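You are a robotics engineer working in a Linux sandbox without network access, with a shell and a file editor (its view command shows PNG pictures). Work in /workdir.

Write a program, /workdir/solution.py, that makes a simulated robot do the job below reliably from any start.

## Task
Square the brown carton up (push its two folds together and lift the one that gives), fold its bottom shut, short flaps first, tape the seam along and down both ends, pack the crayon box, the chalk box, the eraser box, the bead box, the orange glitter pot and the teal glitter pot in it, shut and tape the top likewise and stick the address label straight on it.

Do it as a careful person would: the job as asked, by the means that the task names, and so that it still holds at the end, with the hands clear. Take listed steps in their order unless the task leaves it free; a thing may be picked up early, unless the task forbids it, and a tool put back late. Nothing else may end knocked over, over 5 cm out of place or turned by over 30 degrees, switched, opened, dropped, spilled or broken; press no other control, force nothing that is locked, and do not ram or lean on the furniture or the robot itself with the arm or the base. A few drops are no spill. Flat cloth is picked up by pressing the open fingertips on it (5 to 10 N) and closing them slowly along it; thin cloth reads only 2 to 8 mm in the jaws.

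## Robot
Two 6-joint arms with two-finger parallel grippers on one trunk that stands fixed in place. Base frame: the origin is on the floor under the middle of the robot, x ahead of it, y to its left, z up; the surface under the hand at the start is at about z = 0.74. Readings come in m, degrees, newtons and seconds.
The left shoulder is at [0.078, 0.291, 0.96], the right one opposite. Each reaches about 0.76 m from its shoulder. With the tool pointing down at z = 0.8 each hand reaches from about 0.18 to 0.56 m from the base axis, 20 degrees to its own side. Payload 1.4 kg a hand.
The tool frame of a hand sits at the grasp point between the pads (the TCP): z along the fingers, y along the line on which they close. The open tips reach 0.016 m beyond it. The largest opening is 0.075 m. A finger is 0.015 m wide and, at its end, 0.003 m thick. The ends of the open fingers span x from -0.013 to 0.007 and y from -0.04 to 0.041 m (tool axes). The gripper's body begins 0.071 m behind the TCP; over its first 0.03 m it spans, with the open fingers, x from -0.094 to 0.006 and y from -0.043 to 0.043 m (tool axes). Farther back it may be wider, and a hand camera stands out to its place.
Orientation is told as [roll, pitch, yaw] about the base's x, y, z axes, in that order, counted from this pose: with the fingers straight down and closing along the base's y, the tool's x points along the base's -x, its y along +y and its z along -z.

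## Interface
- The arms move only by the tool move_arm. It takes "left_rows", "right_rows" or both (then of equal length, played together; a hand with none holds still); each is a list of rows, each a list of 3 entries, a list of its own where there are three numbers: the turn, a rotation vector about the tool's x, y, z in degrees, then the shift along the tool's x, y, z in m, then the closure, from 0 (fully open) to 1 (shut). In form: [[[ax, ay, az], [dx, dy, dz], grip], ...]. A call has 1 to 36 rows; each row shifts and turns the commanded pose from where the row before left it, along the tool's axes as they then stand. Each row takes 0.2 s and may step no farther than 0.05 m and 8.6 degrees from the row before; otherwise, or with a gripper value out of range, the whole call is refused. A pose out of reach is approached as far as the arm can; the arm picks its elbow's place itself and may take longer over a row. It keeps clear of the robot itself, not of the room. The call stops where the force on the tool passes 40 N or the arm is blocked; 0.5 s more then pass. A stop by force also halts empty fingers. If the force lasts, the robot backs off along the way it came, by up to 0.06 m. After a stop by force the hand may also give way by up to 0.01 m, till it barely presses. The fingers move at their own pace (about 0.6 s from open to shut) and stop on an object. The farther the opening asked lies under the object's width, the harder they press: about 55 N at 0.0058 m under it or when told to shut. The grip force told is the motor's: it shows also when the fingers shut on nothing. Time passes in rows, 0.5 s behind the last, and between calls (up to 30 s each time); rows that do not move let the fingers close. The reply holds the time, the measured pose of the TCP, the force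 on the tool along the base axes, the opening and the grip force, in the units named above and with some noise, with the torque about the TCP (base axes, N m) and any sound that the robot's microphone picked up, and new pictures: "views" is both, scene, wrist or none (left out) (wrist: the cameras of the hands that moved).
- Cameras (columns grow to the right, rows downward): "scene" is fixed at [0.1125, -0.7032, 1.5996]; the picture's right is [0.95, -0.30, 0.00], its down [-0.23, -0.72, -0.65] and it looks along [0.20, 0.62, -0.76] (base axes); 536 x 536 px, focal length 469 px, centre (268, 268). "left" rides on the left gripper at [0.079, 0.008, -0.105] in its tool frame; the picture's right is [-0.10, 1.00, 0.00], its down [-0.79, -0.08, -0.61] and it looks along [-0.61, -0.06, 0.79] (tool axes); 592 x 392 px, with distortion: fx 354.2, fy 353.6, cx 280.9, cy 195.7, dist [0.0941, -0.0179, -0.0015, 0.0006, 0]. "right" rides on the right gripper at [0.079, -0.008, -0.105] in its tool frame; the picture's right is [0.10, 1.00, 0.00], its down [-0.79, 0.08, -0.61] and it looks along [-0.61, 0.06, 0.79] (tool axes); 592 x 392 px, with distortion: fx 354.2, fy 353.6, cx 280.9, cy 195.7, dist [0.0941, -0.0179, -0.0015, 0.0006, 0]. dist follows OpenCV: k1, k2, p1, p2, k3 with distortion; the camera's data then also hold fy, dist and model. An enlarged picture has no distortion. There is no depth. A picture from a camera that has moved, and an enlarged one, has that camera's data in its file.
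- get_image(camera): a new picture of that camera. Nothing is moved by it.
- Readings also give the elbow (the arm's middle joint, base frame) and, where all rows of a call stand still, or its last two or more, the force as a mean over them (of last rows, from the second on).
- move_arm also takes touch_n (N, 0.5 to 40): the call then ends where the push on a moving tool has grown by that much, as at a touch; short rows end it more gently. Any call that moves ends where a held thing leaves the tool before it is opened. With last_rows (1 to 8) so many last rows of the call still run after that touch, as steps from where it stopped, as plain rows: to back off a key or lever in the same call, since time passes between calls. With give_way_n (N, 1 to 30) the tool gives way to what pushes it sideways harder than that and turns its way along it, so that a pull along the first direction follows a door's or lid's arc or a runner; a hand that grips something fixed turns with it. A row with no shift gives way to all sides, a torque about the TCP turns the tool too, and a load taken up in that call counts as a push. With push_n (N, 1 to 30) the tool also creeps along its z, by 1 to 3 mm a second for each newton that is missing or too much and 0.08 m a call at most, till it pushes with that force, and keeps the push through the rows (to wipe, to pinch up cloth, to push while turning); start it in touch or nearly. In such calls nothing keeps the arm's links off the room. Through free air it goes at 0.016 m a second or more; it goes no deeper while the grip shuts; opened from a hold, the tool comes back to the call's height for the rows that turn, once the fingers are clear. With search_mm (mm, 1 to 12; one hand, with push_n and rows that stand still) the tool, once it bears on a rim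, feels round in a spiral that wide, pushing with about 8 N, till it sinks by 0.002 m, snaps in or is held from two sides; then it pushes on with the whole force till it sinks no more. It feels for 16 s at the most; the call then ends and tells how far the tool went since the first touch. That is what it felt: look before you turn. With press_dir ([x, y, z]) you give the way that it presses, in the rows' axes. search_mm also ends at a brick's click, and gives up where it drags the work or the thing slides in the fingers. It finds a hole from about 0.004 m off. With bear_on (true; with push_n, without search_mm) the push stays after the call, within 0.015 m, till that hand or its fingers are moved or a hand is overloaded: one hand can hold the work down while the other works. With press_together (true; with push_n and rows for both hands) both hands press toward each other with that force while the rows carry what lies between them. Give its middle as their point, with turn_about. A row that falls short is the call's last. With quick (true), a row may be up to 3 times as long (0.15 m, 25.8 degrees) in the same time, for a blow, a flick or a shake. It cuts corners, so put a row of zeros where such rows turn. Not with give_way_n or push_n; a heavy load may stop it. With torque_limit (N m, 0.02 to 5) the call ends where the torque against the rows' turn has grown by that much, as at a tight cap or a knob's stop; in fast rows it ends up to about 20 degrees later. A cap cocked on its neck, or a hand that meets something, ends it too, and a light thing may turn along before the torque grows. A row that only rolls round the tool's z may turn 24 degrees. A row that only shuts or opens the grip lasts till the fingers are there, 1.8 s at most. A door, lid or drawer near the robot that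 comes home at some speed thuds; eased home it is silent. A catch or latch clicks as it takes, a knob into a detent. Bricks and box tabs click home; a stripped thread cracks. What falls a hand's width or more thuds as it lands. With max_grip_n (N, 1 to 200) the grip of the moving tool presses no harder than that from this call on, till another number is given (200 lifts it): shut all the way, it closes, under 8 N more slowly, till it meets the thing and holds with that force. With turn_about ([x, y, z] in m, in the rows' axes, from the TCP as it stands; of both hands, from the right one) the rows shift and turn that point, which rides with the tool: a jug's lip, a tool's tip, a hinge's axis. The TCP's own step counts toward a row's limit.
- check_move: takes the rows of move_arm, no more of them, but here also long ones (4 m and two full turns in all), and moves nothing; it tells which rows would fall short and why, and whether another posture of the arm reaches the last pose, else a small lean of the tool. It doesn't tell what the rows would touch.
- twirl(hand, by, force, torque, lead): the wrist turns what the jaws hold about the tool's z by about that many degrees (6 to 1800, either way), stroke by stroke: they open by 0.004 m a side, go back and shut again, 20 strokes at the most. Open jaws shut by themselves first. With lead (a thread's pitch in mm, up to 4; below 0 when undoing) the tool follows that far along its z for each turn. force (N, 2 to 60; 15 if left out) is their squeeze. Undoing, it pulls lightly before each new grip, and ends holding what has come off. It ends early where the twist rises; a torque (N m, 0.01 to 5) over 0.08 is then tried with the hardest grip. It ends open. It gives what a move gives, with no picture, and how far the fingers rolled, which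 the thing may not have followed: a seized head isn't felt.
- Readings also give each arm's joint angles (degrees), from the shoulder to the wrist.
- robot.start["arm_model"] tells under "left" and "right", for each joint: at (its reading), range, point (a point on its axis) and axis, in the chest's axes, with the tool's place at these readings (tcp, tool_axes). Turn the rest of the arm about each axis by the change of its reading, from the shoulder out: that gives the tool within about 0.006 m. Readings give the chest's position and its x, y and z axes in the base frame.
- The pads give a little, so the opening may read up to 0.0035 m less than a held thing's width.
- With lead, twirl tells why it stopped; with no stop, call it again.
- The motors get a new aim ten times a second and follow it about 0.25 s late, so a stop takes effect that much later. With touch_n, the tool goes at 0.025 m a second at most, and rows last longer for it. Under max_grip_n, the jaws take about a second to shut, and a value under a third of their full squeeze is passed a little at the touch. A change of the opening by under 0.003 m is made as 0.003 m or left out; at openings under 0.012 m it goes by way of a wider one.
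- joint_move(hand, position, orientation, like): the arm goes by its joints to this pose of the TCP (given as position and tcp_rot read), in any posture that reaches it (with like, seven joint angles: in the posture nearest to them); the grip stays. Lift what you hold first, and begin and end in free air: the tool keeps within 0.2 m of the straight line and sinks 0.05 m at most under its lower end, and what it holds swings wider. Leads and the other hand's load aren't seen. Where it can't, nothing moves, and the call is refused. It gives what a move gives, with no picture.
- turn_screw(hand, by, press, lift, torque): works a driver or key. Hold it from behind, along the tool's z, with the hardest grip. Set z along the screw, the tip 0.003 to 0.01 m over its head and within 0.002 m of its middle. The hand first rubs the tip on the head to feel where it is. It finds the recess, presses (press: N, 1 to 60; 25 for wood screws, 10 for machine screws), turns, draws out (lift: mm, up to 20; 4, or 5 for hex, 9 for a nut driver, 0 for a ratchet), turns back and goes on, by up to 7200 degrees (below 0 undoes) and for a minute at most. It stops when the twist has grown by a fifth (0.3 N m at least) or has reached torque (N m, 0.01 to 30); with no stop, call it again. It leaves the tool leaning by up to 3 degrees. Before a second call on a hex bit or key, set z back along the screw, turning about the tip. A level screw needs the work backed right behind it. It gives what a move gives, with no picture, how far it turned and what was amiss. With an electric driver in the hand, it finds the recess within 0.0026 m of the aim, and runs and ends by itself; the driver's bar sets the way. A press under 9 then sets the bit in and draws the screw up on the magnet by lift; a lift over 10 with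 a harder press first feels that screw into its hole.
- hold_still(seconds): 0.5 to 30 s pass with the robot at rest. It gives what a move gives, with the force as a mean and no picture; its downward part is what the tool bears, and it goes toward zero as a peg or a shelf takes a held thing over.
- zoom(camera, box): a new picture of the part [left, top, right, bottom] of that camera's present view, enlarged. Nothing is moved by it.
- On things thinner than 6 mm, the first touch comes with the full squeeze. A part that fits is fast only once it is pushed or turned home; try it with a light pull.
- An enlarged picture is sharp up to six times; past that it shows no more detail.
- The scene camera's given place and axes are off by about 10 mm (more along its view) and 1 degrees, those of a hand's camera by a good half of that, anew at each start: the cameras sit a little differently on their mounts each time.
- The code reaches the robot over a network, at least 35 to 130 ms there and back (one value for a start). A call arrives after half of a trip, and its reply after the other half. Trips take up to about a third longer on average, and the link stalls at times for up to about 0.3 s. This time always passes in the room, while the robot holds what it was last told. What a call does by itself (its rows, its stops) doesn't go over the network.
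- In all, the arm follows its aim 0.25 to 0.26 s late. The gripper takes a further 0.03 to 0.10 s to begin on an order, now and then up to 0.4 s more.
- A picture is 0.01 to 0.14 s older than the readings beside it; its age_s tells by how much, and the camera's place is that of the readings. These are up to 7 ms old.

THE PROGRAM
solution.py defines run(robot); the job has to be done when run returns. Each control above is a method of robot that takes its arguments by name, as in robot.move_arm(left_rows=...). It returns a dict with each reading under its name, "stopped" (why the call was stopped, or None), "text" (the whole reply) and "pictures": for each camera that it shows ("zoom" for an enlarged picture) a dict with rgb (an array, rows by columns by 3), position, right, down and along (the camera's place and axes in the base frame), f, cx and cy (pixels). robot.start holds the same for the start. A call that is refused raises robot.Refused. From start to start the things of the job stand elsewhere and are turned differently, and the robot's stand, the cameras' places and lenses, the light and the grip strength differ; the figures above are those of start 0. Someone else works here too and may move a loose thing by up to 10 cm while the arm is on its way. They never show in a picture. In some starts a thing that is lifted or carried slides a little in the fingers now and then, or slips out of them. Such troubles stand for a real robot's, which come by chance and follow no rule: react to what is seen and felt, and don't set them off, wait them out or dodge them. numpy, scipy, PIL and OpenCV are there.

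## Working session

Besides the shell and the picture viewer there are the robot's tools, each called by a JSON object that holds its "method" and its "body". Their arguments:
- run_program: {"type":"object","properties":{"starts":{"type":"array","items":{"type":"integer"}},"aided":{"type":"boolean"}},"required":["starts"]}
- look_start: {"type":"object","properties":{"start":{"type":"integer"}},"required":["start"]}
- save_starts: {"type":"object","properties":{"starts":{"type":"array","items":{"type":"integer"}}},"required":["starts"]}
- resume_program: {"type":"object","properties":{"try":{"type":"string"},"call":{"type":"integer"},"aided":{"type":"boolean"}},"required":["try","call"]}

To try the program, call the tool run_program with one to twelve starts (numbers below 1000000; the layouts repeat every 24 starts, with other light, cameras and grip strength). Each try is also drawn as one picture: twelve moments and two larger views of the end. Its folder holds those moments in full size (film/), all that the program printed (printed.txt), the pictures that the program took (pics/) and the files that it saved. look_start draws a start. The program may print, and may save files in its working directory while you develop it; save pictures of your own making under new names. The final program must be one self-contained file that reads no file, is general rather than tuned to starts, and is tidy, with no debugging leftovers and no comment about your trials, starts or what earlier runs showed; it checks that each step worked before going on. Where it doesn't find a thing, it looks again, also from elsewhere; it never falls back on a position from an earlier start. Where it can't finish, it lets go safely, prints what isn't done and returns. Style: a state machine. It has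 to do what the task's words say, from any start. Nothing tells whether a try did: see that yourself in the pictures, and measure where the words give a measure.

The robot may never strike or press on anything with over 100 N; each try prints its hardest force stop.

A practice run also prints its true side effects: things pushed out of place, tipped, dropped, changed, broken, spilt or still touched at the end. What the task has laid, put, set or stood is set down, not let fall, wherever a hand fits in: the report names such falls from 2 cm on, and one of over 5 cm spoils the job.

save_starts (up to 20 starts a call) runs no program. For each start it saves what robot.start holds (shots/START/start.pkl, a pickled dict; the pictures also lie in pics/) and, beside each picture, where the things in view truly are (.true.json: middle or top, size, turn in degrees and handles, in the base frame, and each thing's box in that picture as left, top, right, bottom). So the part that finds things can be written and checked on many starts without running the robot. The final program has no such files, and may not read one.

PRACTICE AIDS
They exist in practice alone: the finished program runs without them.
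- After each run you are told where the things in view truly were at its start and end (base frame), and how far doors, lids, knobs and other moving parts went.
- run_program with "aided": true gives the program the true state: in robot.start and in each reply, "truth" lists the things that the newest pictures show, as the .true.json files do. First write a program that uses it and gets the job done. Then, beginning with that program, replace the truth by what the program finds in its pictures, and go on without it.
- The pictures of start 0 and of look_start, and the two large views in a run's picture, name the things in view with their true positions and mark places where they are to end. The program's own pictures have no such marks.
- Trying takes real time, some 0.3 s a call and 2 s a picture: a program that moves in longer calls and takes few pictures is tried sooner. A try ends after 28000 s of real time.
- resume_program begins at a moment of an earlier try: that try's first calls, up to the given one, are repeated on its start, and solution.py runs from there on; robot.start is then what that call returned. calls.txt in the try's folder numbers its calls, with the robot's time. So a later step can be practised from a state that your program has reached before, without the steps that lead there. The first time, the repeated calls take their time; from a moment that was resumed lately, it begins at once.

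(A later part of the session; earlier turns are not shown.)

```bash
cd /workdir; cat src/g2_flaps.py src/g3_tape.py | grep -v '^\s*$'
```

```text
# ---------------------------------------------------------------- folding flaps
#
# The empty carton is so light that a push from the side tips or drags it. So a flap is either pinched
# and turned, or pressed from above with the slanted edge of the shut fingers (the claw).
Key = namedtuple("Key", "angle lean width radius centred", defaults=(False,))
TOE, BALL, ARCH, HEEL = vec((-.0105, 0, .016), (-.025, 0, -.012), (-.064, 0, -.043), (-.091, 0, -.052))
SPAN = (.07, -62, 1)
STANCES = [(y / 1000, skew, swing) for y in range(-20, 21, 5) for skew in range(0, 25, 3) for swing in range(-15, 11, 5)]
def astride(carton, side, hold, key):
    """The tool pose whose outer fingertip lies on a flap at the key's angle, or whose jaws are centred on it.
    A hold is the place along the hinge, the hand's skew along the hinge and which way round it is."""
    along, skew, flip = hold
    R = carton.flap_frame(side, 1, key.lean).R
    point = carton.flap_frame(side, 1, key.angle) @ vec(-SKIN, along, key.radius)
    return tip_at(point + R[:, 0] * (SKIN if key.centred else max(key.width / 2, SKIN)),
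                  R @ axes(vec(0, sin(skew), -cos(skew)), y=flip * X))
def holds(low, high):
    return [(along / 100, skew, flip) for along in range(low, high + 1) for skew in range(-64, 65, 4) for flip in (1, -1)]
def clear_of(angle, width=.045):
    return Key(angle, angle, width, .09, True)
def pinch_keys(start, *angles, radius=.045):
    return [clear_of(start), Key(start, start, .045, radius, True)] + [Key(a, a, 0, radius) for a in angles]
def best_hold(body, hand, side, keys, cartons, options, partners=(None,)):
    """The hold with the most room for all keys, and its poses. The last carton and partner go on to the end."""
    cartons, partners = (list(given) + [given[-1]] * len(keys) for given in (cartons, partners))
    rooms = np.transpose([body.ease(hand, stack([astride(carton, side, hold, key) for hold in options]),
                                    [TABLE_TOP] + carton.flaps_up(side), width=key.width, partner=partner)
                          for key, carton, partner in zip(keys, cartons, partners)])
    best = np.argmin(crowding(rooms) + [.2 * abs(skew) + 200 * abs(along) for along, skew, _ in options])
    log("  hold", hand, "NFRL"[side], options[best], ints(rooms[best]))
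    return options[best], [astride(carton, side, options[best], key) for key, carton in zip(keys, cartons)]
def claw(carton, side, stance, angle, radius, part, tilt):
    """The tool pose that lays a part of the claw on a short flap, the toe toward the near end."""
    y, skew, swing = stance
    point = carton.flap_frame(side, 1, angle) @ vec(-SKIN, 0, radius) + y * carton.pose.R[:, 1]
    skew = skew + 170 * max(point[2] - carton.hinge(side).p[2], 0) + .25 * (40 - tilt)
    R = carton.pose.R @ rot(Z, swing) @ rot(X, skew) @ pointing(180, tilt, 180)
    return Pose(point - R @ part, R)
def far_keys(start, *ends):
    return ([(start, FLAP + .02, ARCH, 40)] + [(a, FLAP, ARCH, 40) for a in np.linspace(start, max(68, start + 6), 4)]
            + [(angle, radius, HEEL, 40) for angle, radius in ends])
def near_keys(start):
    return ([(start, FLAP + .02, BALL, 30)] + [(a, FLAP, BALL, 30) for a in np.linspace(start, max(45, start + 6), 4)]
            + [(max(62, start + 12), .047, TOE, 30), (80, .047, TOE, 26), (92, .047, TOE, 22)])
def best_stance(body, carton, side, keys, obstacles, liking=lambda stance: 0, partner=None):
    ways = [[claw(carton, side, stance, *key) for key in keys] for stance in STANCES]
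    rooms = body.ease("right", stack([pose for way in ways for pose in way]), obstacles, width=0, partner=partner)
    rooms = rooms.reshape(len(ways), -1)
    best = np.argmin(crowding(rooms) + [liking(o) + .5 * o[1] + .3 * abs(o[2]) for o in STANCES])
    log("  stance", "NF"[side], STANCES[best], ints(rooms[best]))
    return STANCES[best], ways[best]
def press_flap(body, carton, side, keys, way):
    """Lead the claw from above a short flap down onto it, mostly downward so that the table holds the carton."""
    def force(angle):
        lean = np.clip(90 - angle, 0, 15)
        return min(3 / sin(max(angle, 0) + lean), 7) * (sin(lean) * carton.hinge(side).R[:, 0] - cos(lean) * Z)
    body.right.presses_at = BALL if side == NEAR else ARCH
    body.approach("right", way[0], 1, 0)
    body.move(right=way[1], speed=.06)
    body.bear("right", [(pose, force(key[0])) for pose, key in zip(way[2:], keys[2:])])
def lean_far_flap(body, carton, shapes=()):
    """Pinch the far flap and lean it in.
    With shapes, the left hand pinches the left flap, both hands first lead the tube through these, and the left holds on."""
    count, cartons = len(shapes), [carton, carton, *shapes]
    keys = pinch_keys(carton.upper[FAR], *[0] * count, 25, 55) + [Key(28, 28, .045, .045, True), clear_of(28)]
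    _, right = best_hold(body, "right", FAR, keys, cartons, holds(-4, 4))
    body.approach("right", right[0], closure(.045), 0)
    body.move(right=[right[1], 1, 1, 1, 1], speed=.08)
    if shapes:
        partners = body.right.angles(stack([right[1], *right[1:]]))
        keys = pinch_keys(carton.upper[LEFT], *[0] * (count + 4), radius=.057)
        _, left = best_hold(body, "left", LEFT, keys, cartons, holds(-9, -5), partners)
        body.approach("left", left[0], closure(.045), 0)
        body.move(left=[left[1], 1, 1, 1, 1], speed=.08); dbg("both")
        body.move(left[2:2 + count], right[2:2 + count], speed=.06, spin=20); dbg("squared")
    body.move(right=[(right[-4], -1.5 * Z), right[-3], (right[-2], FREE)] + [closure(.045)] * 3 + [right[-1]], speed=.08, spin=30)
def truing_shapes(carton, goal):
    """The tube on its way to the goal: sheared beyond square, the more the more it has sprung back, and then square."""
    beyond = np.clip(90 + 1.5 * (90 - carton.corner), 60, 128)
    return [goal._replace(pose=goal.pose.turned(rot(Z, .7 * (90 - corner)), goal.pose.p), corner=corner)
            for corner in (90, (90 + beyond) / 2, beyond, (90 + beyond) / 2, 90)]
def crease_far_flap(body, carton):
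    """Bend the far flap so far in that it stays between the long ones and keeps the tube square."""
    keys = far_keys(carton.upper[FAR], (90, .05), (108, .05))
    stance, way = best_stance(body, carton, FAR, keys, carton.flaps_up(FAR), partner=body.left.q)
    press_flap(body, carton, FAR, keys, way)
    body.move(right=[(claw(carton, FAR, stance, 75, .05, HEEL, 40), FREE), way[2], way[0]], speed=.1)
def spanning(carton, start):
    """Poses and forces of open jaws that press the right flap down from this angle and end on both long flaps."""
    keys = (start - 10, .06, 0), (start + 8, .06, 2), (start / 2 + 45, .058, 4), (78, .054, 4), (90, .05, 4)
    return [(astride(carton, RIGHT, SPAN, Key(angle, 0, .07, radius)), force * carton.flap_frame(RIGHT, 1, angle).R[:, 0])
            for angle, radius, force in keys]
def hold_shut(body, eyes, carton):
    """Press the right flap down and hold both long flaps with the left hand's open jaws."""
    for _ in range(3):
        body.approach("left", spanning(carton, 30)[0][0].shifted(.04 * Z), closure(.07), 0)
        carton = eyes.glance(carton, "left", bend=(0, 0, 10, 0))
        way = spanning(carton, np.clip(carton.upper[RIGHT], 20, 45))
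        body.move(left=[*way, -14 * Z], speed=.06); dbg("both")
        lag = body.left.tip - way[-1][0] @ TIP
        if norm(lag) < .02 and lag[2] < .011:
            body.things["carton"] = carton._replace(upper=SHUT)
            return body.things["carton"]
        body.move(left=[(pose, FREE) for pose, _ in way[::-2]] + [way[0][0].shifted(.04 * Z)], speed=.1)
    raise Trouble("the last flap does not go down")
class Folding:
    """The plan for shutting the upper flaps, and its steps."""
    def __init__(self, body, carton):
        self.carton = carton
        self.shorts_down = carton.folded([NEAR, FAR], 90)
        self.one_down = self.shorts_down.folded([LEFT], 90)
        longs = [carton.flap(LEFT), carton.flap(RIGHT)]
        self.foot_keys = far_keys(min(carton.upper[FAR], 56), (90, .046), (96, .045), (97, .052))
        stance, self.foot = best_stance(body, carton, FAR, self.foot_keys, longs, lambda o: 4000 * o[0] - 2 * o[2])
        self.lift = [claw(carton, FAR, stance, *key, 40)
                     for key in ((80, .05, HEEL), (45, FLAP, ARCH), (25, FLAP + .035, ARCH))]
        self.toe_keys = near_keys(min(carton.upper[NEAR], 50))
        _, self.toe = best_stance(body, carton, NEAR, self.toe_keys, longs, lambda o: 4000 * o[0])
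        q = body.right.angles(stack([self.toe[-1], self.foot[-1], self.lift[-1]]))
        start = min(carton.upper[LEFT], 52)
        keys = pinch_keys(start, *np.maximum((15, 33, 52, 69), start)) + [clear_of(69, .02)]
        hold, self.turn = best_hold(body, "left", LEFT, keys, [self.shorts_down], holds(-9, -7), q[[0, 1, 1, 1, 2]])
        self.fork = [astride(carton, LEFT, (along,) + hold[1:], Key(0, 0, .035, radius, True))
                     for along, radius in ((-.078, .05), (-.07, .012), (-.068, -.006))]
        start = min(carton.upper[RIGHT], 45)
        keys = pinch_keys(start, *np.maximum((20, 45, 68), start)) + [Key(38, 38, .03, .045, True), clear_of(38)]
        _, self.lean = best_hold(body, "left", RIGHT, keys, [self.one_down], [(.08, skew, 1) for skew in (-64, -60, -56)])
        span = [pose for pose, _ in spanning(carton, 30)]
        partners = body.left.angles(stack([*self.turn[5:], *self.lean[::2], span[0], span[-1]]))
        pin = [carton.on_flap(LEFT, angle, radius, .06) for angle, radius in ((69, .052), (90, .048))]
        R = body.attitude("right", [pin[0] + .03 * Z, *pin], [carton.flap(RIGHT), carton.flap(RIGHT, 1, 45)],
                          [[carton.flap(LEFT, 1, angle)] for angle in (60, 64, 90)], partners)
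        self.pin = [tip_at(point, R) for point in pin]
    def short_flaps(self, body):
        """The right claw folds the near flap, a left finger takes it over, and the claw then stands on both."""
        press_flap(body, self.carton, NEAR, self.toe_keys, self.toe); dbg("near")
        body.things["carton"] = self.carton.folded([NEAR], 90)
        body.approach("left", self.turn[0], closure(.035), 0)
        body.move([self.fork[0], (self.fork[1], -1 * Z), (self.fork[2], -5 * Z)], speed=.06)
        body.move(right=[(self.toe[-2].shifted(.015 * Z), FREE), self.toe[3]], speed=.1)
        press_flap(body, self.carton, FAR, self.foot_keys[:-1], self.foot[:-1]); dbg("toe")
        body.right.presses_at = (TOE + HEEL) / 2
        body.move((self.turn[1], FREE), (self.foot[-1], -5 * Z), speed=.08); dbg("foot")
    def left_flap(self, body):
        """The left hand turns the left flap over the short ones, and a right fingertip pins it."""
        footed = body.right.force.any()
        if not footed:
            body.approach("left", self.turn[0], closure(.035), 0)
        body.move(left=[self.turn[1], 1, 1, 1, 1, self.turn[2], (self.turn[3], -2 * Z)], speed=.05, spin=25)
        if not body.left.pinching:
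            raise Trouble("the left flap is not between the jaws")
        if footed:
            body.move(right=[(pose, FREE) for pose in self.lift], speed=.08, spin=25)
        body.bear("left", [(pose, -3 * Z) for pose in self.turn[4:6]]); dbg("68")
        body.things["carton"] = self.shorts_down.folded([LEFT], 69)
        body.right.presses_at = TIP
        body.approach("right", self.pin[0].shifted(.03 * Z), 1, 0); arms("above")
        body.move(right=(self.pin[0], -5 * Z), speed=.06); dbg("on")
        body.move(left=[(closure(.02), FREE)] * 2 + [self.turn[6], drawn_back(self.turn[6], .02)], speed=.08); dbg("out")
        body.move(right=(self.pin[1], -6 * Z), speed=.04); arms("flat")
        body.move(right=-12 * Z); dbg("pinned")
        body.things["carton"] = self.one_down
        if (body.right.tip - self.pin[1] @ TIP)[2] > .011:
            raise Trouble("the left flap does not go down")
    def right_flap(self, body, eyes):
        """The left hand leans the right flap in, presses it down and holds both long flaps with its open jaws."""
        body.approach("left", self.lean[0].shifted(.015 * Z), closure(.045), 0)
        carton = eyes.glance(self.one_down, "left", bend=(0, 0, 5, 0))
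        lean = [carton.pose @ self.carton.pose.inverse() @ pose for pose in self.lean]
        body.move(left=[*lean[:2], 1, 1, 1, 1, *lean[2:6], *[closure(.045)] * 3, lean[6]], speed=.08, spin=30); dbg("leaned")
        carton = body.things["carton"] = carton.folded([RIGHT], 32)
        carton = hold_shut(body, eyes, carton)
        body.move(right=[FREE, body.right.aimed.shifted(.04 * Z)], speed=.1)
        return carton
# ---------------------------------------------------------------- the tape gun
#
# The gun's frame: x toward its nose, z up from the plate that it lies on. To tape, the hand must hold the
# handle with its camera toward the nose, which the wrist only manages once the gun has been laid askew.
ROLLER, ROLLER_RADIUS = vec(.143, -.05, .029), .012
GUN_BALLS = vec((.137, -.051, .014, .014), (.137, -.051, .042, .014), (.105, -.035, .028, .028), (.032, .009, .028, .056),
                (-.06, -.017, .029, .016), (-.1, -.017, .029, .016), (-.142, -.017, .029, .016))
END, LEG = LONG / 2 + SKIN, .042
def gun_grip(tilt, turn=0):
    return tip_at(vec(-.055, -.017, .005), rot(Y, -tilt) @ rot(Z, turn) @ DOWN)
REVERSED = gun_grip(10, 180)
def gun_room(gun, obstacles):
    return min((distance_to(box, gun @ GUN_BALLS[:, :3]) - GUN_BALLS[:, 3]).min() for box in obstacles)
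def grip_rooms(body, places, grips, obstacles=()):
    """For each place of the gun, the least room that the hand has for taking it in these grips."""
    return body.easiest("right", [[(place @ grip).shifted(up * Z) for grip in grips for up in (0, .07)] for place in places],
                        obstacles, width=.05)
def plain_grip(body, gun):
    """The most upright grip that reaches the gun where it lies."""
    grips = [gun_grip(tilt) for tilt in (10, 16, 22, 28)]
    return max(grips, key=lambda grip: min(grip_rooms(body, [gun], [grip])[0], 8))
def gun_rest(body, grip, obstacles, on_table):
    """A free place where the gun can be laid down in this grip and taken up in the reversed one."""
    places = [level(x, y, TABLE, yaw) for x in np.arange(.21, .6, .015) for y in np.arange(-.63, -.1, .015)
              for yaw in (*range(-100, -20, 5), *range(20, 111, 5))]
    places = [place for place in places if on_table(place @ vec((-.03, -.02, 0), (.05, .03, 0), (.06, -.04, 0))).min() > .005]
    places = [place for place, room in zip(places, grip_rooms(body, places, [grip, REVERSED])) if room > 6]
    balls = np.array([place @ GUN_BALLS[:, :3] for place in places])
    gaps = np.min([(distance_to(box, balls) - GUN_BALLS[:, 3]).min(1) for box in obstacles], 0)
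    rooms = grip_rooms(body, places, [grip, REVERSED], obstacles)
    best = np.argmax(np.minimum(1000 * gaps, 30) + np.minimum(rooms, 20) - 30 * ((gaps < .008) | (rooms < 6)))
    log("  gun rest", places[best].p, round(places[best].yaw), round(1000 * gaps[best]), round(rooms[best]))
    return places[best]
def over_gun(body, gun, grip):
    body.approach("right", (gun @ grip).shifted(.07 * Z), closure(.05), 0)
def holds_gun(body):
    return .014 < body.right.width < .028
def take_gun(body, gun, grip):
    """From above the gun, take it up; tell whether the jaws hold its handle."""
    pose, arm = gun @ grip, body.right
    body.move(right=pose.shifted(.025 * Z))
    body.settle("right")
    body.move(right=pose, speed=.05)
    body.settle("right", tries=1)
    body.move(right=[1, 1, 1, 1], max_grip_n=200); arms("gun", ["right"])
    if not holds_gun(body):
        body.move(right=[closure(.05)] * 3 + [pose.shifted(.07 * Z)])
        return False
    del body.things["gun"]
    arm.carry(arm.pose.inverse() @ gun, GUN_BALLS, 4.3, vec(.02, 0, .028))
    body.move(right=pose.shifted(.07 * Z), speed=.08)
    return holds_gun(body)
def lay_gun(body, gun):
    arm = body.right
    pose = gun @ arm.held.inverse()
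    body.travel("right", pose.shifted(.07 * Z))
    body.move(right=pose.shifted(.015 * Z), speed=.1)
    body.settle("right")
    body.move(right=pose, speed=.04)
    arm.carry()
    body.move(right=[pose] + [closure(.05)] * 3 + [pose.shifted(.07 * Z)], speed=.1)
class Taping:
    """The gun's way over a shut carton. In the seam's frame x runs from the far end to the near end and z is
    the height over the lid; the gun leans into the way that it goes."""
    def __init__(self, body, carton):
        self.body, self.arm = body, body.right
        self.seam = carton.pose @ level(0, 0, HINGE_HEIGHT[LEFT] + SKIN, 180)
        self.trim = np.zeros(3)
        self.arm.presses_at = self.arm.held @ ROLLER
    def pose(self, x, z, lean):
        R = np.column_stack([-sin(lean) * X - cos(lean) * Z, sin(lean) * Z - cos(lean) * X, Y])
        return self.seam @ Pose(vec(x, 0, z) + self.trim - R @ ROLLER, R) @ self.arm.held.inverse()
    @property
    def roller(self):
        return self.seam.local(self.arm.pose @ self.arm.presses_at)
    def roll(self, x, z, lean, push_x=0.0, push_z=0.0):
        """Go to a place, pressing. What the soft arm falls short of it across the push is added next time."""
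        push = vec(push_x, 0, push_z)
        self.body.move(right=(self.pose(x, z, lean), self.seam.R @ push), speed=.05)
        short = vec(x, 0, z) - self.roller
        self.trim = np.clip(self.trim + .6 * (short - dot(short, unit(push)) * unit(push)), -.025, .025)
        log("  #%d" % self.body.robot.calls, ints(vec(1000 * x, 1000 * z, lean, push_x, push_z)), ints(1000 * self.roller), "trim", ints(1000 * self.trim))
        if abs(self.roller[0]) < END - .005 and self.roller[2] < -.005:
            raise Trouble("the carton has given way to the gun")
    def begin(self):
        """Up the far wall, over its edge and on until the roller holds both flaps.
        The soft arm springs ahead as the roller clears the edge, so the roller first goes back to the edge."""
        wall = -END - ROLLER_RADIUS
        self.body.approach("right", self.pose(wall - .03, -LEG, -15), None, 0)
        self.body.move(right=self.pose(wall - .014, -LEG, -15), speed=.05)
        self.body.settle("right")
        self.trim[2] = .008
        self.roll(wall, -LEG, -15, 3)
        wall = self.roller[0]
        for z in (-LEG, -.031, -.022, *np.arange(-.016, .02, .003)):
            self.roll(wall, z, -15, 5 if z < -.012 else 3.5)
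            if z > -.02 and self.roller[0] > wall + .009:
                break
        self.trim[::2] = 0
        self.roll(max(self.roller[0], wall + .02), ROLLER_RADIUS, -10, 0, -3)
        self.trim[0] = 0
        for x in (wall + .024, -.075, -.05, -.02):
            self.roll(x, ROLLER_RADIUS, 25 + 250 * x, 0, -6)
    def finish(self):
        """Along the seam, over the near edge and down the wall; then tip the blade into the tape."""
        for x in (.01, .045, .075, END - .01):
            self.roll(x, ROLLER_RADIUS, 25 + 250 * x, 0, -6)
        top = self.roller[2]
        for _ in range(12):
            x, _, z = self.roller
            if z < top - ROLLER_RADIUS - .005:
                break
            round_edge = np.degrees(np.arccos(np.clip(1 - (top - z - .002) / ROLLER_RADIUS, 0, 1)))
            ahead = min(round_edge + 20, 90)
            self.roll(x + .007 * cos(ahead), z - .007 * sin(ahead), 52, -3 * sin(round_edge), -3 * cos(round_edge))
        wall, self.trim[0] = self.roller[0], 0
        for z in (-.015, -.03, -LEG):
            self.roll(wall, min(z, self.roller[2]), 52, -9)
        for lean in (38, 25):
            self.roll(wall, -LEG, lean, -7)
        self.body.move(right=[(self.pose(wall + .035, -.04, 25), FREE), self.pose(wall + .04, .05, 25)], speed=.08)
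    def hold_down(self, carton):
        """Move the left hand from the seam to the left flap, to hold the carton against the gun."""
        ways = stack([self.pose(*key) for key in ((-.02, .012, 20), (.04, .012, 35), (.09, .012, 48), (.12, .01, 52), (.12, -LEG, 52))])
        put_finger(self.body, "left", [self.seam @ vec(0, -.06, .002)], carton, 18, self.arm.angles(ways))
```

```bash
cd /workdir; cat src/g5_pack.py src/g6_label.py | grep -v '^\s*$'
```

```text
# ---------------------------------------------------------------- packing
#
# The hand with its camera is nearly as long as the carton. It lays the flat boxes in the far half, leaning
# far over and wholly inside, and stands the pots at the near end with its camera outside the near flap.
Good = namedtuple("Good", "size goes_to tilts")
Grip = namedtuple("Grip", "turn along height tilt skew lean")
FLOOR, DIVIDE = -.040, .004
GENTLE = 12
GOODS = {"crayon box": Good(vec(.092, .052, .02), vec(.047, -.027, 0), (34, 46)),
         "chalk box": Good(vec(.084, .044, .024), vec(.051, .031, 0), (34, 46)),
         "eraser box": Good(vec(.07, .045, .028), vec(.058, -.025, .02), (34, 46)),
         "bead box": Good(vec(.06, .04, .03), vec(.062, .03, .024), (34, 46)),
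         "orange glitter pot": Good(vec(.038, .038, .042), vec(-.07, -.027, 0), (-6, 14)),
         "teal glitter pot": Good(vec(.038, .038, .042), vec(-.07, .027, 0), (-6, 14))}
def is_round(good):
    return good.size[0] == good.size[1]
def solid(good, place):
    return block(place, good.size * vec(-.5, -.5, 0), good.size * vec(.5, .5, 1))
def rim(good):
    """Points round the bottom and the top of a thing."""
    if is_round(good):
        return np.array([vec(cos(a) / 2, sin(a) / 2, z) for a in range(0, 360, 45) for z in (0, 1)]) * good.size
    return corners_of(solid(good, BASE))
def gripping(grip):
    """The tool pose of a grip in the thing's frame. Closing jaws take the skew and the lean out of it."""
    return tip_at(rot(Z, grip.turn) @ vec(grip.along, 0, grip.height),
                  rot(Z, grip.turn + grip.skew) @ rot(X, grip.lean) @ pointing(0, grip.tilt))
def section(good, grip):
    """How much of the opening a thing takes up."""
    width = good.size[1] if grip.turn % 180 == 0 else good.size[0]
    return width / cos(grip.skew) + .015 * abs(sin(grip.skew))
def grips(good, to_pack):
    """All grips on a thing, or only those in which it can be packed."""
    length, _, height = good.size
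    if is_round(good):
        return [Grip(turn, 0, .028 if tilt < 30 else .024, tilt, 0, 0)
                for turn in range(0, 360, 10) for tilt in range(0, 29 if to_pack else 57, 4)]
    ends = [length / 2 - .02] + ([] if to_pack else [0, .024 - length / 2])
    options = [Grip(turn, along, height / 2 - .003 + .0003 * abs(lean), tilt, skew, lean)
               for turn in range(0, 360, 180 if to_pack else 90) for along in (ends if turn % 180 == 0 else [0])
               for tilt in range(26 if to_pack else 2, 51, 4) for skew in range(-30, 31, 6) for lean in range(-12, 13, 6)]
    return [grip for grip in options if section(good, grip) < .065]
def best_grip(body, name, place, to_pack):
    """The best grip on a thing where it lies, and the room that it leaves."""
    good = GOODS[name]
    options = grips(good, to_pack)
    around = [part for key, thing in body.things.items() if key != name for part in getattr(thing, "panels", [thing])]
    poses = stack([place @ gripping(grip) for grip in options])
    rooms = np.min([body.ease("left", poses.shifted(up * Z), around, width=opening(good), touched=[TABLE_TOP])
                    for up in (0, .06)], 0)
    liked = np.mean(good.tilts)
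    best = np.argmin(crowding(rooms[:, None], 12) + [
        .5 * abs(grip.tilt - liked) + .03 * grip.skew ** 2 + .15 * grip.lean ** 2 for grip in options])
    log("  grip", name, to_pack, options[best], round(rooms[best]))
    return options[best], rooms[best]
def opening(good):
    return min(good.size[1] + .028, WIDEST)
def over_good(body, name, place, grip):
    good = GOODS[name]
    body.approach("left", (place @ gripping(grip)).shifted(.06 * Z), closure(max(opening(good), section(good, grip) + .02)), 0)
def pick(body, name, place, grip):
    """From above a thing, take it up gently; tell whether the jaws hold it."""
    good, arm = GOODS[name], body.left
    pose = place @ gripping(grip)
    width = section(good, grip._replace(skew=0))
    body.move(left=pose.shifted((good.size[2] - grip.height + .008) * Z), speed=.1)
    body.settle("left")
    body.move(left=pose, speed=.06)
    body.settle("left", tries=1)
    body.shut("left", GENTLE)
    arms("shut", ["left"])
    del body.things[name]
    grip = grip._replace(skew=0, lean=0, height=grip.height + (arm.tip - pose @ TIP)[2])
    arm.carry(gripping(grip).inverse(), np.c_[rim(good), np.full(len(rim(good)), .002)], .4, good.size[2] / 2 * Z)
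    body.move(left=pose.shifted(.08 * Z), speed=.1)
    return abs(arm.width - width) < .006
def release(body, pose):
    arm = body.left
    body.move(left=pose, speed=.05)
    body.settle("left", tries=1)
    arm.carry()
    body.move(left=[closure(arm.width + .014)] * 3, max_grip_n=200)
def set_aside(body, name, places):
    """Put the held thing down at the best of these places, turned so that it can be taken up for packing."""
    good, arm = GOODS[name], body.left
    tool = arm.held.inverse()
    turn = heading(tool.R[:, 1]) - 90
    places = [level(x, y, TABLE, heading((x - .06, y - .3)) + swing - turn) for x, y in places for swing in (-30, 0, 30)]
    again = gripping(Grip(turn, good.size[0] / 2 - .02, good.size[2] / 2, np.mean(good.tilts), 0, 0))
    around = body.solids[1:]
    rooms = np.transpose([body.ease("left", stack([place @ pose for place in places]).shifted(up * Z), around, width=WIDEST)
                          for pose, up in ((tool, 0), (tool, .08), (again, 0))])
    best = np.argmin(crowding(rooms, 22) + [20 * norm(place.p - arm.tip) for place in places])
    place = places[best]
    log("  aside", place.p, round(place.yaw), ints(rooms[best]))
    body.travel("left", (place @ tool).shifted(.08 * Z))
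    body.move(left=(place @ tool).shifted(.015 * Z), speed=.1)
    body.settle("left")
    release(body, place @ tool)
    body.things[name] = solid(good, place)
    body.move(left=arm.aimed.shifted(.07 * Z), speed=.1)
    return place
def way_in(body, carton, good):
    """Tool poses from the held thing's place in the carton up to above the flaps."""
    arm, sides = body.left, carton.walls + carton.flaps_up(None)
    points = arm.held @ rim(good)
    middle = points.mean(0)
    turns = np.array([rot(Z, swing) @ rot(X, lean) @ pointing(0, tilt) for swing in range(-12, 13, 4)
                      for lean in range(-16, 17, 4) for tilt in np.linspace(*good.tilts, 5)])
    lowest = (turns @ (points - middle).T)[:, 2].min(1)
    tilted = np.degrees(np.arccos((turns @ arm.held.R)[:, 2, 2].clip(-1, 1)))
    shifts = vec(*[(x, y, z) for x in np.arange(-.012, .013, .003) for y in (-.006, -.003, 0, .003, .006)
                   for z in (np.arange(0, .03, .004) if is_round(good) else [0])])
    places = (good.goes_to + FLOOR * Z - lowest[:, None] * Z - turns @ middle)[:, None] + shifts
    poses = Pose(carton.pose @ places.reshape(-1, 3), carton.pose.R @ np.repeat(turns, len(shifts), 0))
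    more = dict(obstacles=sides, width=arm.width + .014)
    rooms = body.ease("left", poses, **more)
    across = places[:, :, 1:2] + (turns @ points.T)[:, None, 1]
    over_the_middle = np.maximum(np.sign(good.goes_to[1]) * (DIVIDE - across), 0).max(-1)
    best = np.argmin(crowding(rooms[:, None], 13) + (.08 * tilted[:, None] ** 2 + (1500 * over_the_middle) ** 2
                                                     + np.abs(shifts) @ vec(300, 300, 2500)).ravel())
    way = [Pose(poses.p[best], poses.R[best])]
    log("  in", ints(1000 * carton.pose.local(way[0] @ TIP)), "room", round(rooms[best]), "tilted", round(tilted[best // len(shifts)]), "up", shifts[best % len(shifts)], "over %.0f yaw %.0f" % (1000 * over_the_middle.ravel()[best], wrap(heading((turns[best // len(shifts)] @ arm.held.R)[:, 0]), 180)), ints(100 * turns[best // len(shifts)][:, 2]))
    steps = vec(*[(x / 1000, y / 1000, .024) for x in range(-12, 13, 3) for y in range(-12, 13, 3)] * 2)
    tilts = np.repeat([0, 4], len(steps) // 2)
    while (way[-1] @ points)[:, 2].min() < carton.hinge(LEFT).p[2] + FLAP + .02:
        ahead = [tip_at(way[-1] @ TIP + part * steps @ carton.pose.R.T, Rotation.from_rotvec(
            -part * tilts[:, None] * carton.pose.R[:, 1], degrees=True).as_matrix() @ way[-1].R) for part in (1, .5, 1.5)]
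        rooms = np.min([body.ease("left", poses, **more) for poses in ahead], 0)
        best = np.argmin(crowding(rooms[:, None], 24) + 300 * np.abs(steps).sum(1) + 2 * tilts)
        way.append(Pose(ahead[0].p[best], ahead[0].R[best]))
    return way
def put_in(body, carton, name):
    """Set the held thing down in the carton."""
    way = way_in(body, carton, GOODS[name])
    body.travel("left", way[-1].shifted(.015 * Z))
    body.move(left=way[-1], speed=.08)
    body.settle("left"); dbg("above")
    body.move(left=way[-2:0:-1], speed=.06); dbg("in")
    if body.left.width < .012:
        raise Trouble(f"the {name} has slipped")
    release(body, way[0]); dbg("let go")
    body.move(left=way[1:], speed=.08)
# ---------------------------------------------------------------- the label
#
# The label's frame: x from the end that stands out of the feeder to the other, z up.
LABEL = vec(.114, .076)
LABEL_HEIGHT, FREE_LENGTH = TABLE + .075, .101
LAYING = (48, 38, 28, 18, 10)
def feeder_under(label):
    return block(label, (-.033, -.06, -.075), (.085, .06, -.001))
def put_finger(body, hand, points, carton, force, partners):
    """Press shut fingertips on the lid at the first of these points; give tool axes that suit them all."""
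    arm = body.arms[hand]
    R = body.attitude(hand, [points[0] + .03 * Z, *points[::-1]], [TABLE_TOP] + body.surroundings,
                      [[carton.hull]] * (len(points) + 1), partners)
    if arm.force.any():
        body.move(**{hand: [FREE, arm.aimed.shifted(.04 * Z)]}, speed=.08)
    body.approach(hand, tip_at(points[0] + .025 * Z, R), 1, 0)
    body.move(**{hand: [tip_at(points[0], R), -force * Z]}, speed=.05)
    return R
class Labelling:
    """The right hand pinches the label's free end, draws it off, and lays it from its other end on.
    The pinch has a bearing in the label's plane and one or the other finger on top. The hand cannot be
    held level, so the held end is pitched and twisted, at the feeder and over the lid, as far as needed."""
    def __init__(self, body, label, carton):
        self.body, self.label, self.carton = body, label, carton
        others = [TABLE_TOP] + [thing for name, thing in body.things.items() if name not in ("carton", "feeder")]
        at_feeder = [(pitch, twist) for pitch in (0, 10, 20, 30, 40) for twist in (0, 10, 20, 30, 38)]
        at_lid = [(turn, pitch, twist) for turn in (0, 180) for pitch in (20, 30, 40) for twist in (0, 10, 20, 28)]
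        steep, plans = ATTITUDES[ATTITUDES[:, 2, 2] < -.6][::2], []
        for pinch in [(bearing, flip) for bearing in range(-100, 101, 10) for flip in (1, -1)]:
            picks = body.easiest("right", [self.drawing(pinch, *bend) for bend in at_feeder], others + [carton.hull],
                                 width=.02, touched=[feeder_under(label)])
            lays = body.easiest("right", [[self.choose(pinch, *bend).pose(LAYING[0], .012), self.pose(LAYING[-1])]
                                          for bend in at_lid], others + [feeder_under(label)], width=.01,
                                touched=[carton.hull])
            pick_costs = crowding(picks[:, None], 14) + [.01 * pitch ** 2 + .02 * twist ** 2 for pitch, twist in at_feeder]
            lay_costs = crowding(lays[:, None], 14) + [.005 * pitch ** 2 + .1 * twist ** 2 for _, pitch, twist in at_lid]
            pick, lay = pick_costs.argmin(), lay_costs.argmin()
            if min(picks[pick], lays[lay]) > -3:
                self.choose(pinch, *at_lid[lay])
                pin = body.ease("left", tip_at(self.pin, steep), width=0, touched=[carton.hull],
                                partner=body.right.angles(self.pose(LAYING[-1]))).max()
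                plans.append((pick_costs[pick] + lay_costs[lay] + crowding(vec(pin), 16), pinch, at_feeder[pick], at_lid[lay], ints(vec(picks[pick], lays[lay], pin))))
        if not plans:
            raise Trouble("the label is out of reach")
        _, pinch, pick, lay, _ = min(plans)
        log("  label", min(plans))
        self.way = self.drawing(pinch, *pick)
        self.choose(pinch, *lay)
    @staticmethod
    def holding(point, pinch, pitch, twist):
        """The hand in the label's axes, with the middle of the held end at a point."""
        bearing, flip = pinch
        R = rot(Y, pitch) @ rot(X, -np.sign(bearing) * twist) @ rot(Z, bearing) @ axes(X, y=flip * Z)
        return tip_at(point - .021 * np.clip(bearing / 40, -1, 1) * Y, R)
    def drawing(self, pinch, pitch, twist):
        """The hand before the label, on it, and drawing it out and up."""
        on = self.holding(-.045 * X, pinch, pitch, twist)
        return [self.label @ on.shifted(by) for by in
                (-.03 * unit(on.R[:, 2] * vec(1, 1, 0)), 0, vec(-.02, 0, .015), vec(-.025, 0, .11))]
    def choose(self, pinch, turn, pitch, twist):
        self.hold = pinch, pitch, twist
        self.place = self.aim = self.carton.pose @ level(0, -.028, HINGE_HEIGHT[LEFT] + SKIN, turn)
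        return self
    @property
    def pin(self):
        return self.place @ vec(.032, 0, .001) + .012 * self.carton.pose.R[:, 1]
    def pose(self, slope, above=0.0):
        """The hand while the label slopes down to its place on the lid."""
        pinch, pitch, twist = self.hold
        held = vec(LABEL[0] / 2 - FREE_LENGTH * cos(slope), 0, FREE_LENGTH * sin(slope) + above + .0003 * twist)
        return self.aim @ self.holding(held, pinch, max(pitch, slope - 18), twist)
    def take(self):
        body = self.body
        before, on, *drawn = self.way
        body.approach("right", before, closure(.03), 0)
        body.move(right=on, speed=.05)
        body.settle("right")
        body.move(right=[1] * 4)
        body.move(right=drawn, speed=.04)
        body.right.carry(self.holding(np.zeros(3), self.hold[0], 0, 0).inverse(), vec((.04, 0, -.02, .045), (.08, 0, -.045, .045)))
    def bring(self):
        self.body.travel("right", self.pose(LAYING[0], .05), pace=.7)
        self.body.right.carry()
        self.lower()
    def lower(self):
        """Until the far end just lies on the lid, where it does not stick yet."""
        self.body.move(right=self.pose(LAYING[0], .012), speed=.08)
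        self.body.settle("right")
        self.body.move(right=[self.pose(slope) for slope in LAYING[:3]], speed=.04)
        self.body.settle("right", tries=1)
    def correct(self, seen):
        """Lift it off again and lay it so that what is seen comes to its place."""
        self.body.move(right=self.pose(LAYING[1], .012), speed=.04)
        self.aim = self.place @ seen.inverse() @ self.aim
        self.lower()
    def stick(self):
        body, place = self.body, self.place
        body.move(right=[self.pose(slope) for slope in LAYING[3:]], speed=.04)
        put_finger(body, "left", [self.pin], self.carton, 7, [body.right.q])
        body.move(right=[closure(.016)] * 3)
        away = unit(-body.right.aimed.R[:, 2] * vec(1, 1, 0) - place.R[:, 0])
        body.move(right=body.right.aimed.shifted(.045 * away + .012 * Z), speed=.04)
        body.move(left=[FREE, body.left.aimed.shifted(.04 * Z)], speed=.08)
        body.park("left", "right")
    def smooth(self):
        """The left hand holds the carton while the right one strokes the label down, from the middle line out."""
        body = self.body
        strokes = [[self.place @ vec(x, y, .001) for x in (.048, -.08)] for y in (0, -.025, .025)]
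        ends = [point for stroke in strokes for point in stroke]
        put_finger(body, "left", [self.carton.pose @ vec(0, .055, HINGE_HEIGHT[LEFT] + SKIN)], self.carton, 10,
                   body.right.angles(stack([tip_at(point, pointing(60, 25)) for point in ends])))
        R = put_finger(body, "right", ends, self.carton, 6, [body.left.q])
        for k, (start, end) in enumerate(strokes):
            if k:
                body.move(right=[tip_at(start + .015 * Z, R), tip_at(start, R), -6 * Z], speed=.08)
            body.move(right=(tip_at(end, R), 2 * unit(end - start) - 6 * Z), speed=.06); log("   stroke", ints(1000 * self.place.local(body.right.tip)))
            body.move(right=(tip_at(end + .015 * Z, R), FREE), speed=.08)
        body.move(left=[FREE, body.left.aimed.shifted(.04 * Z)], speed=.08)
```

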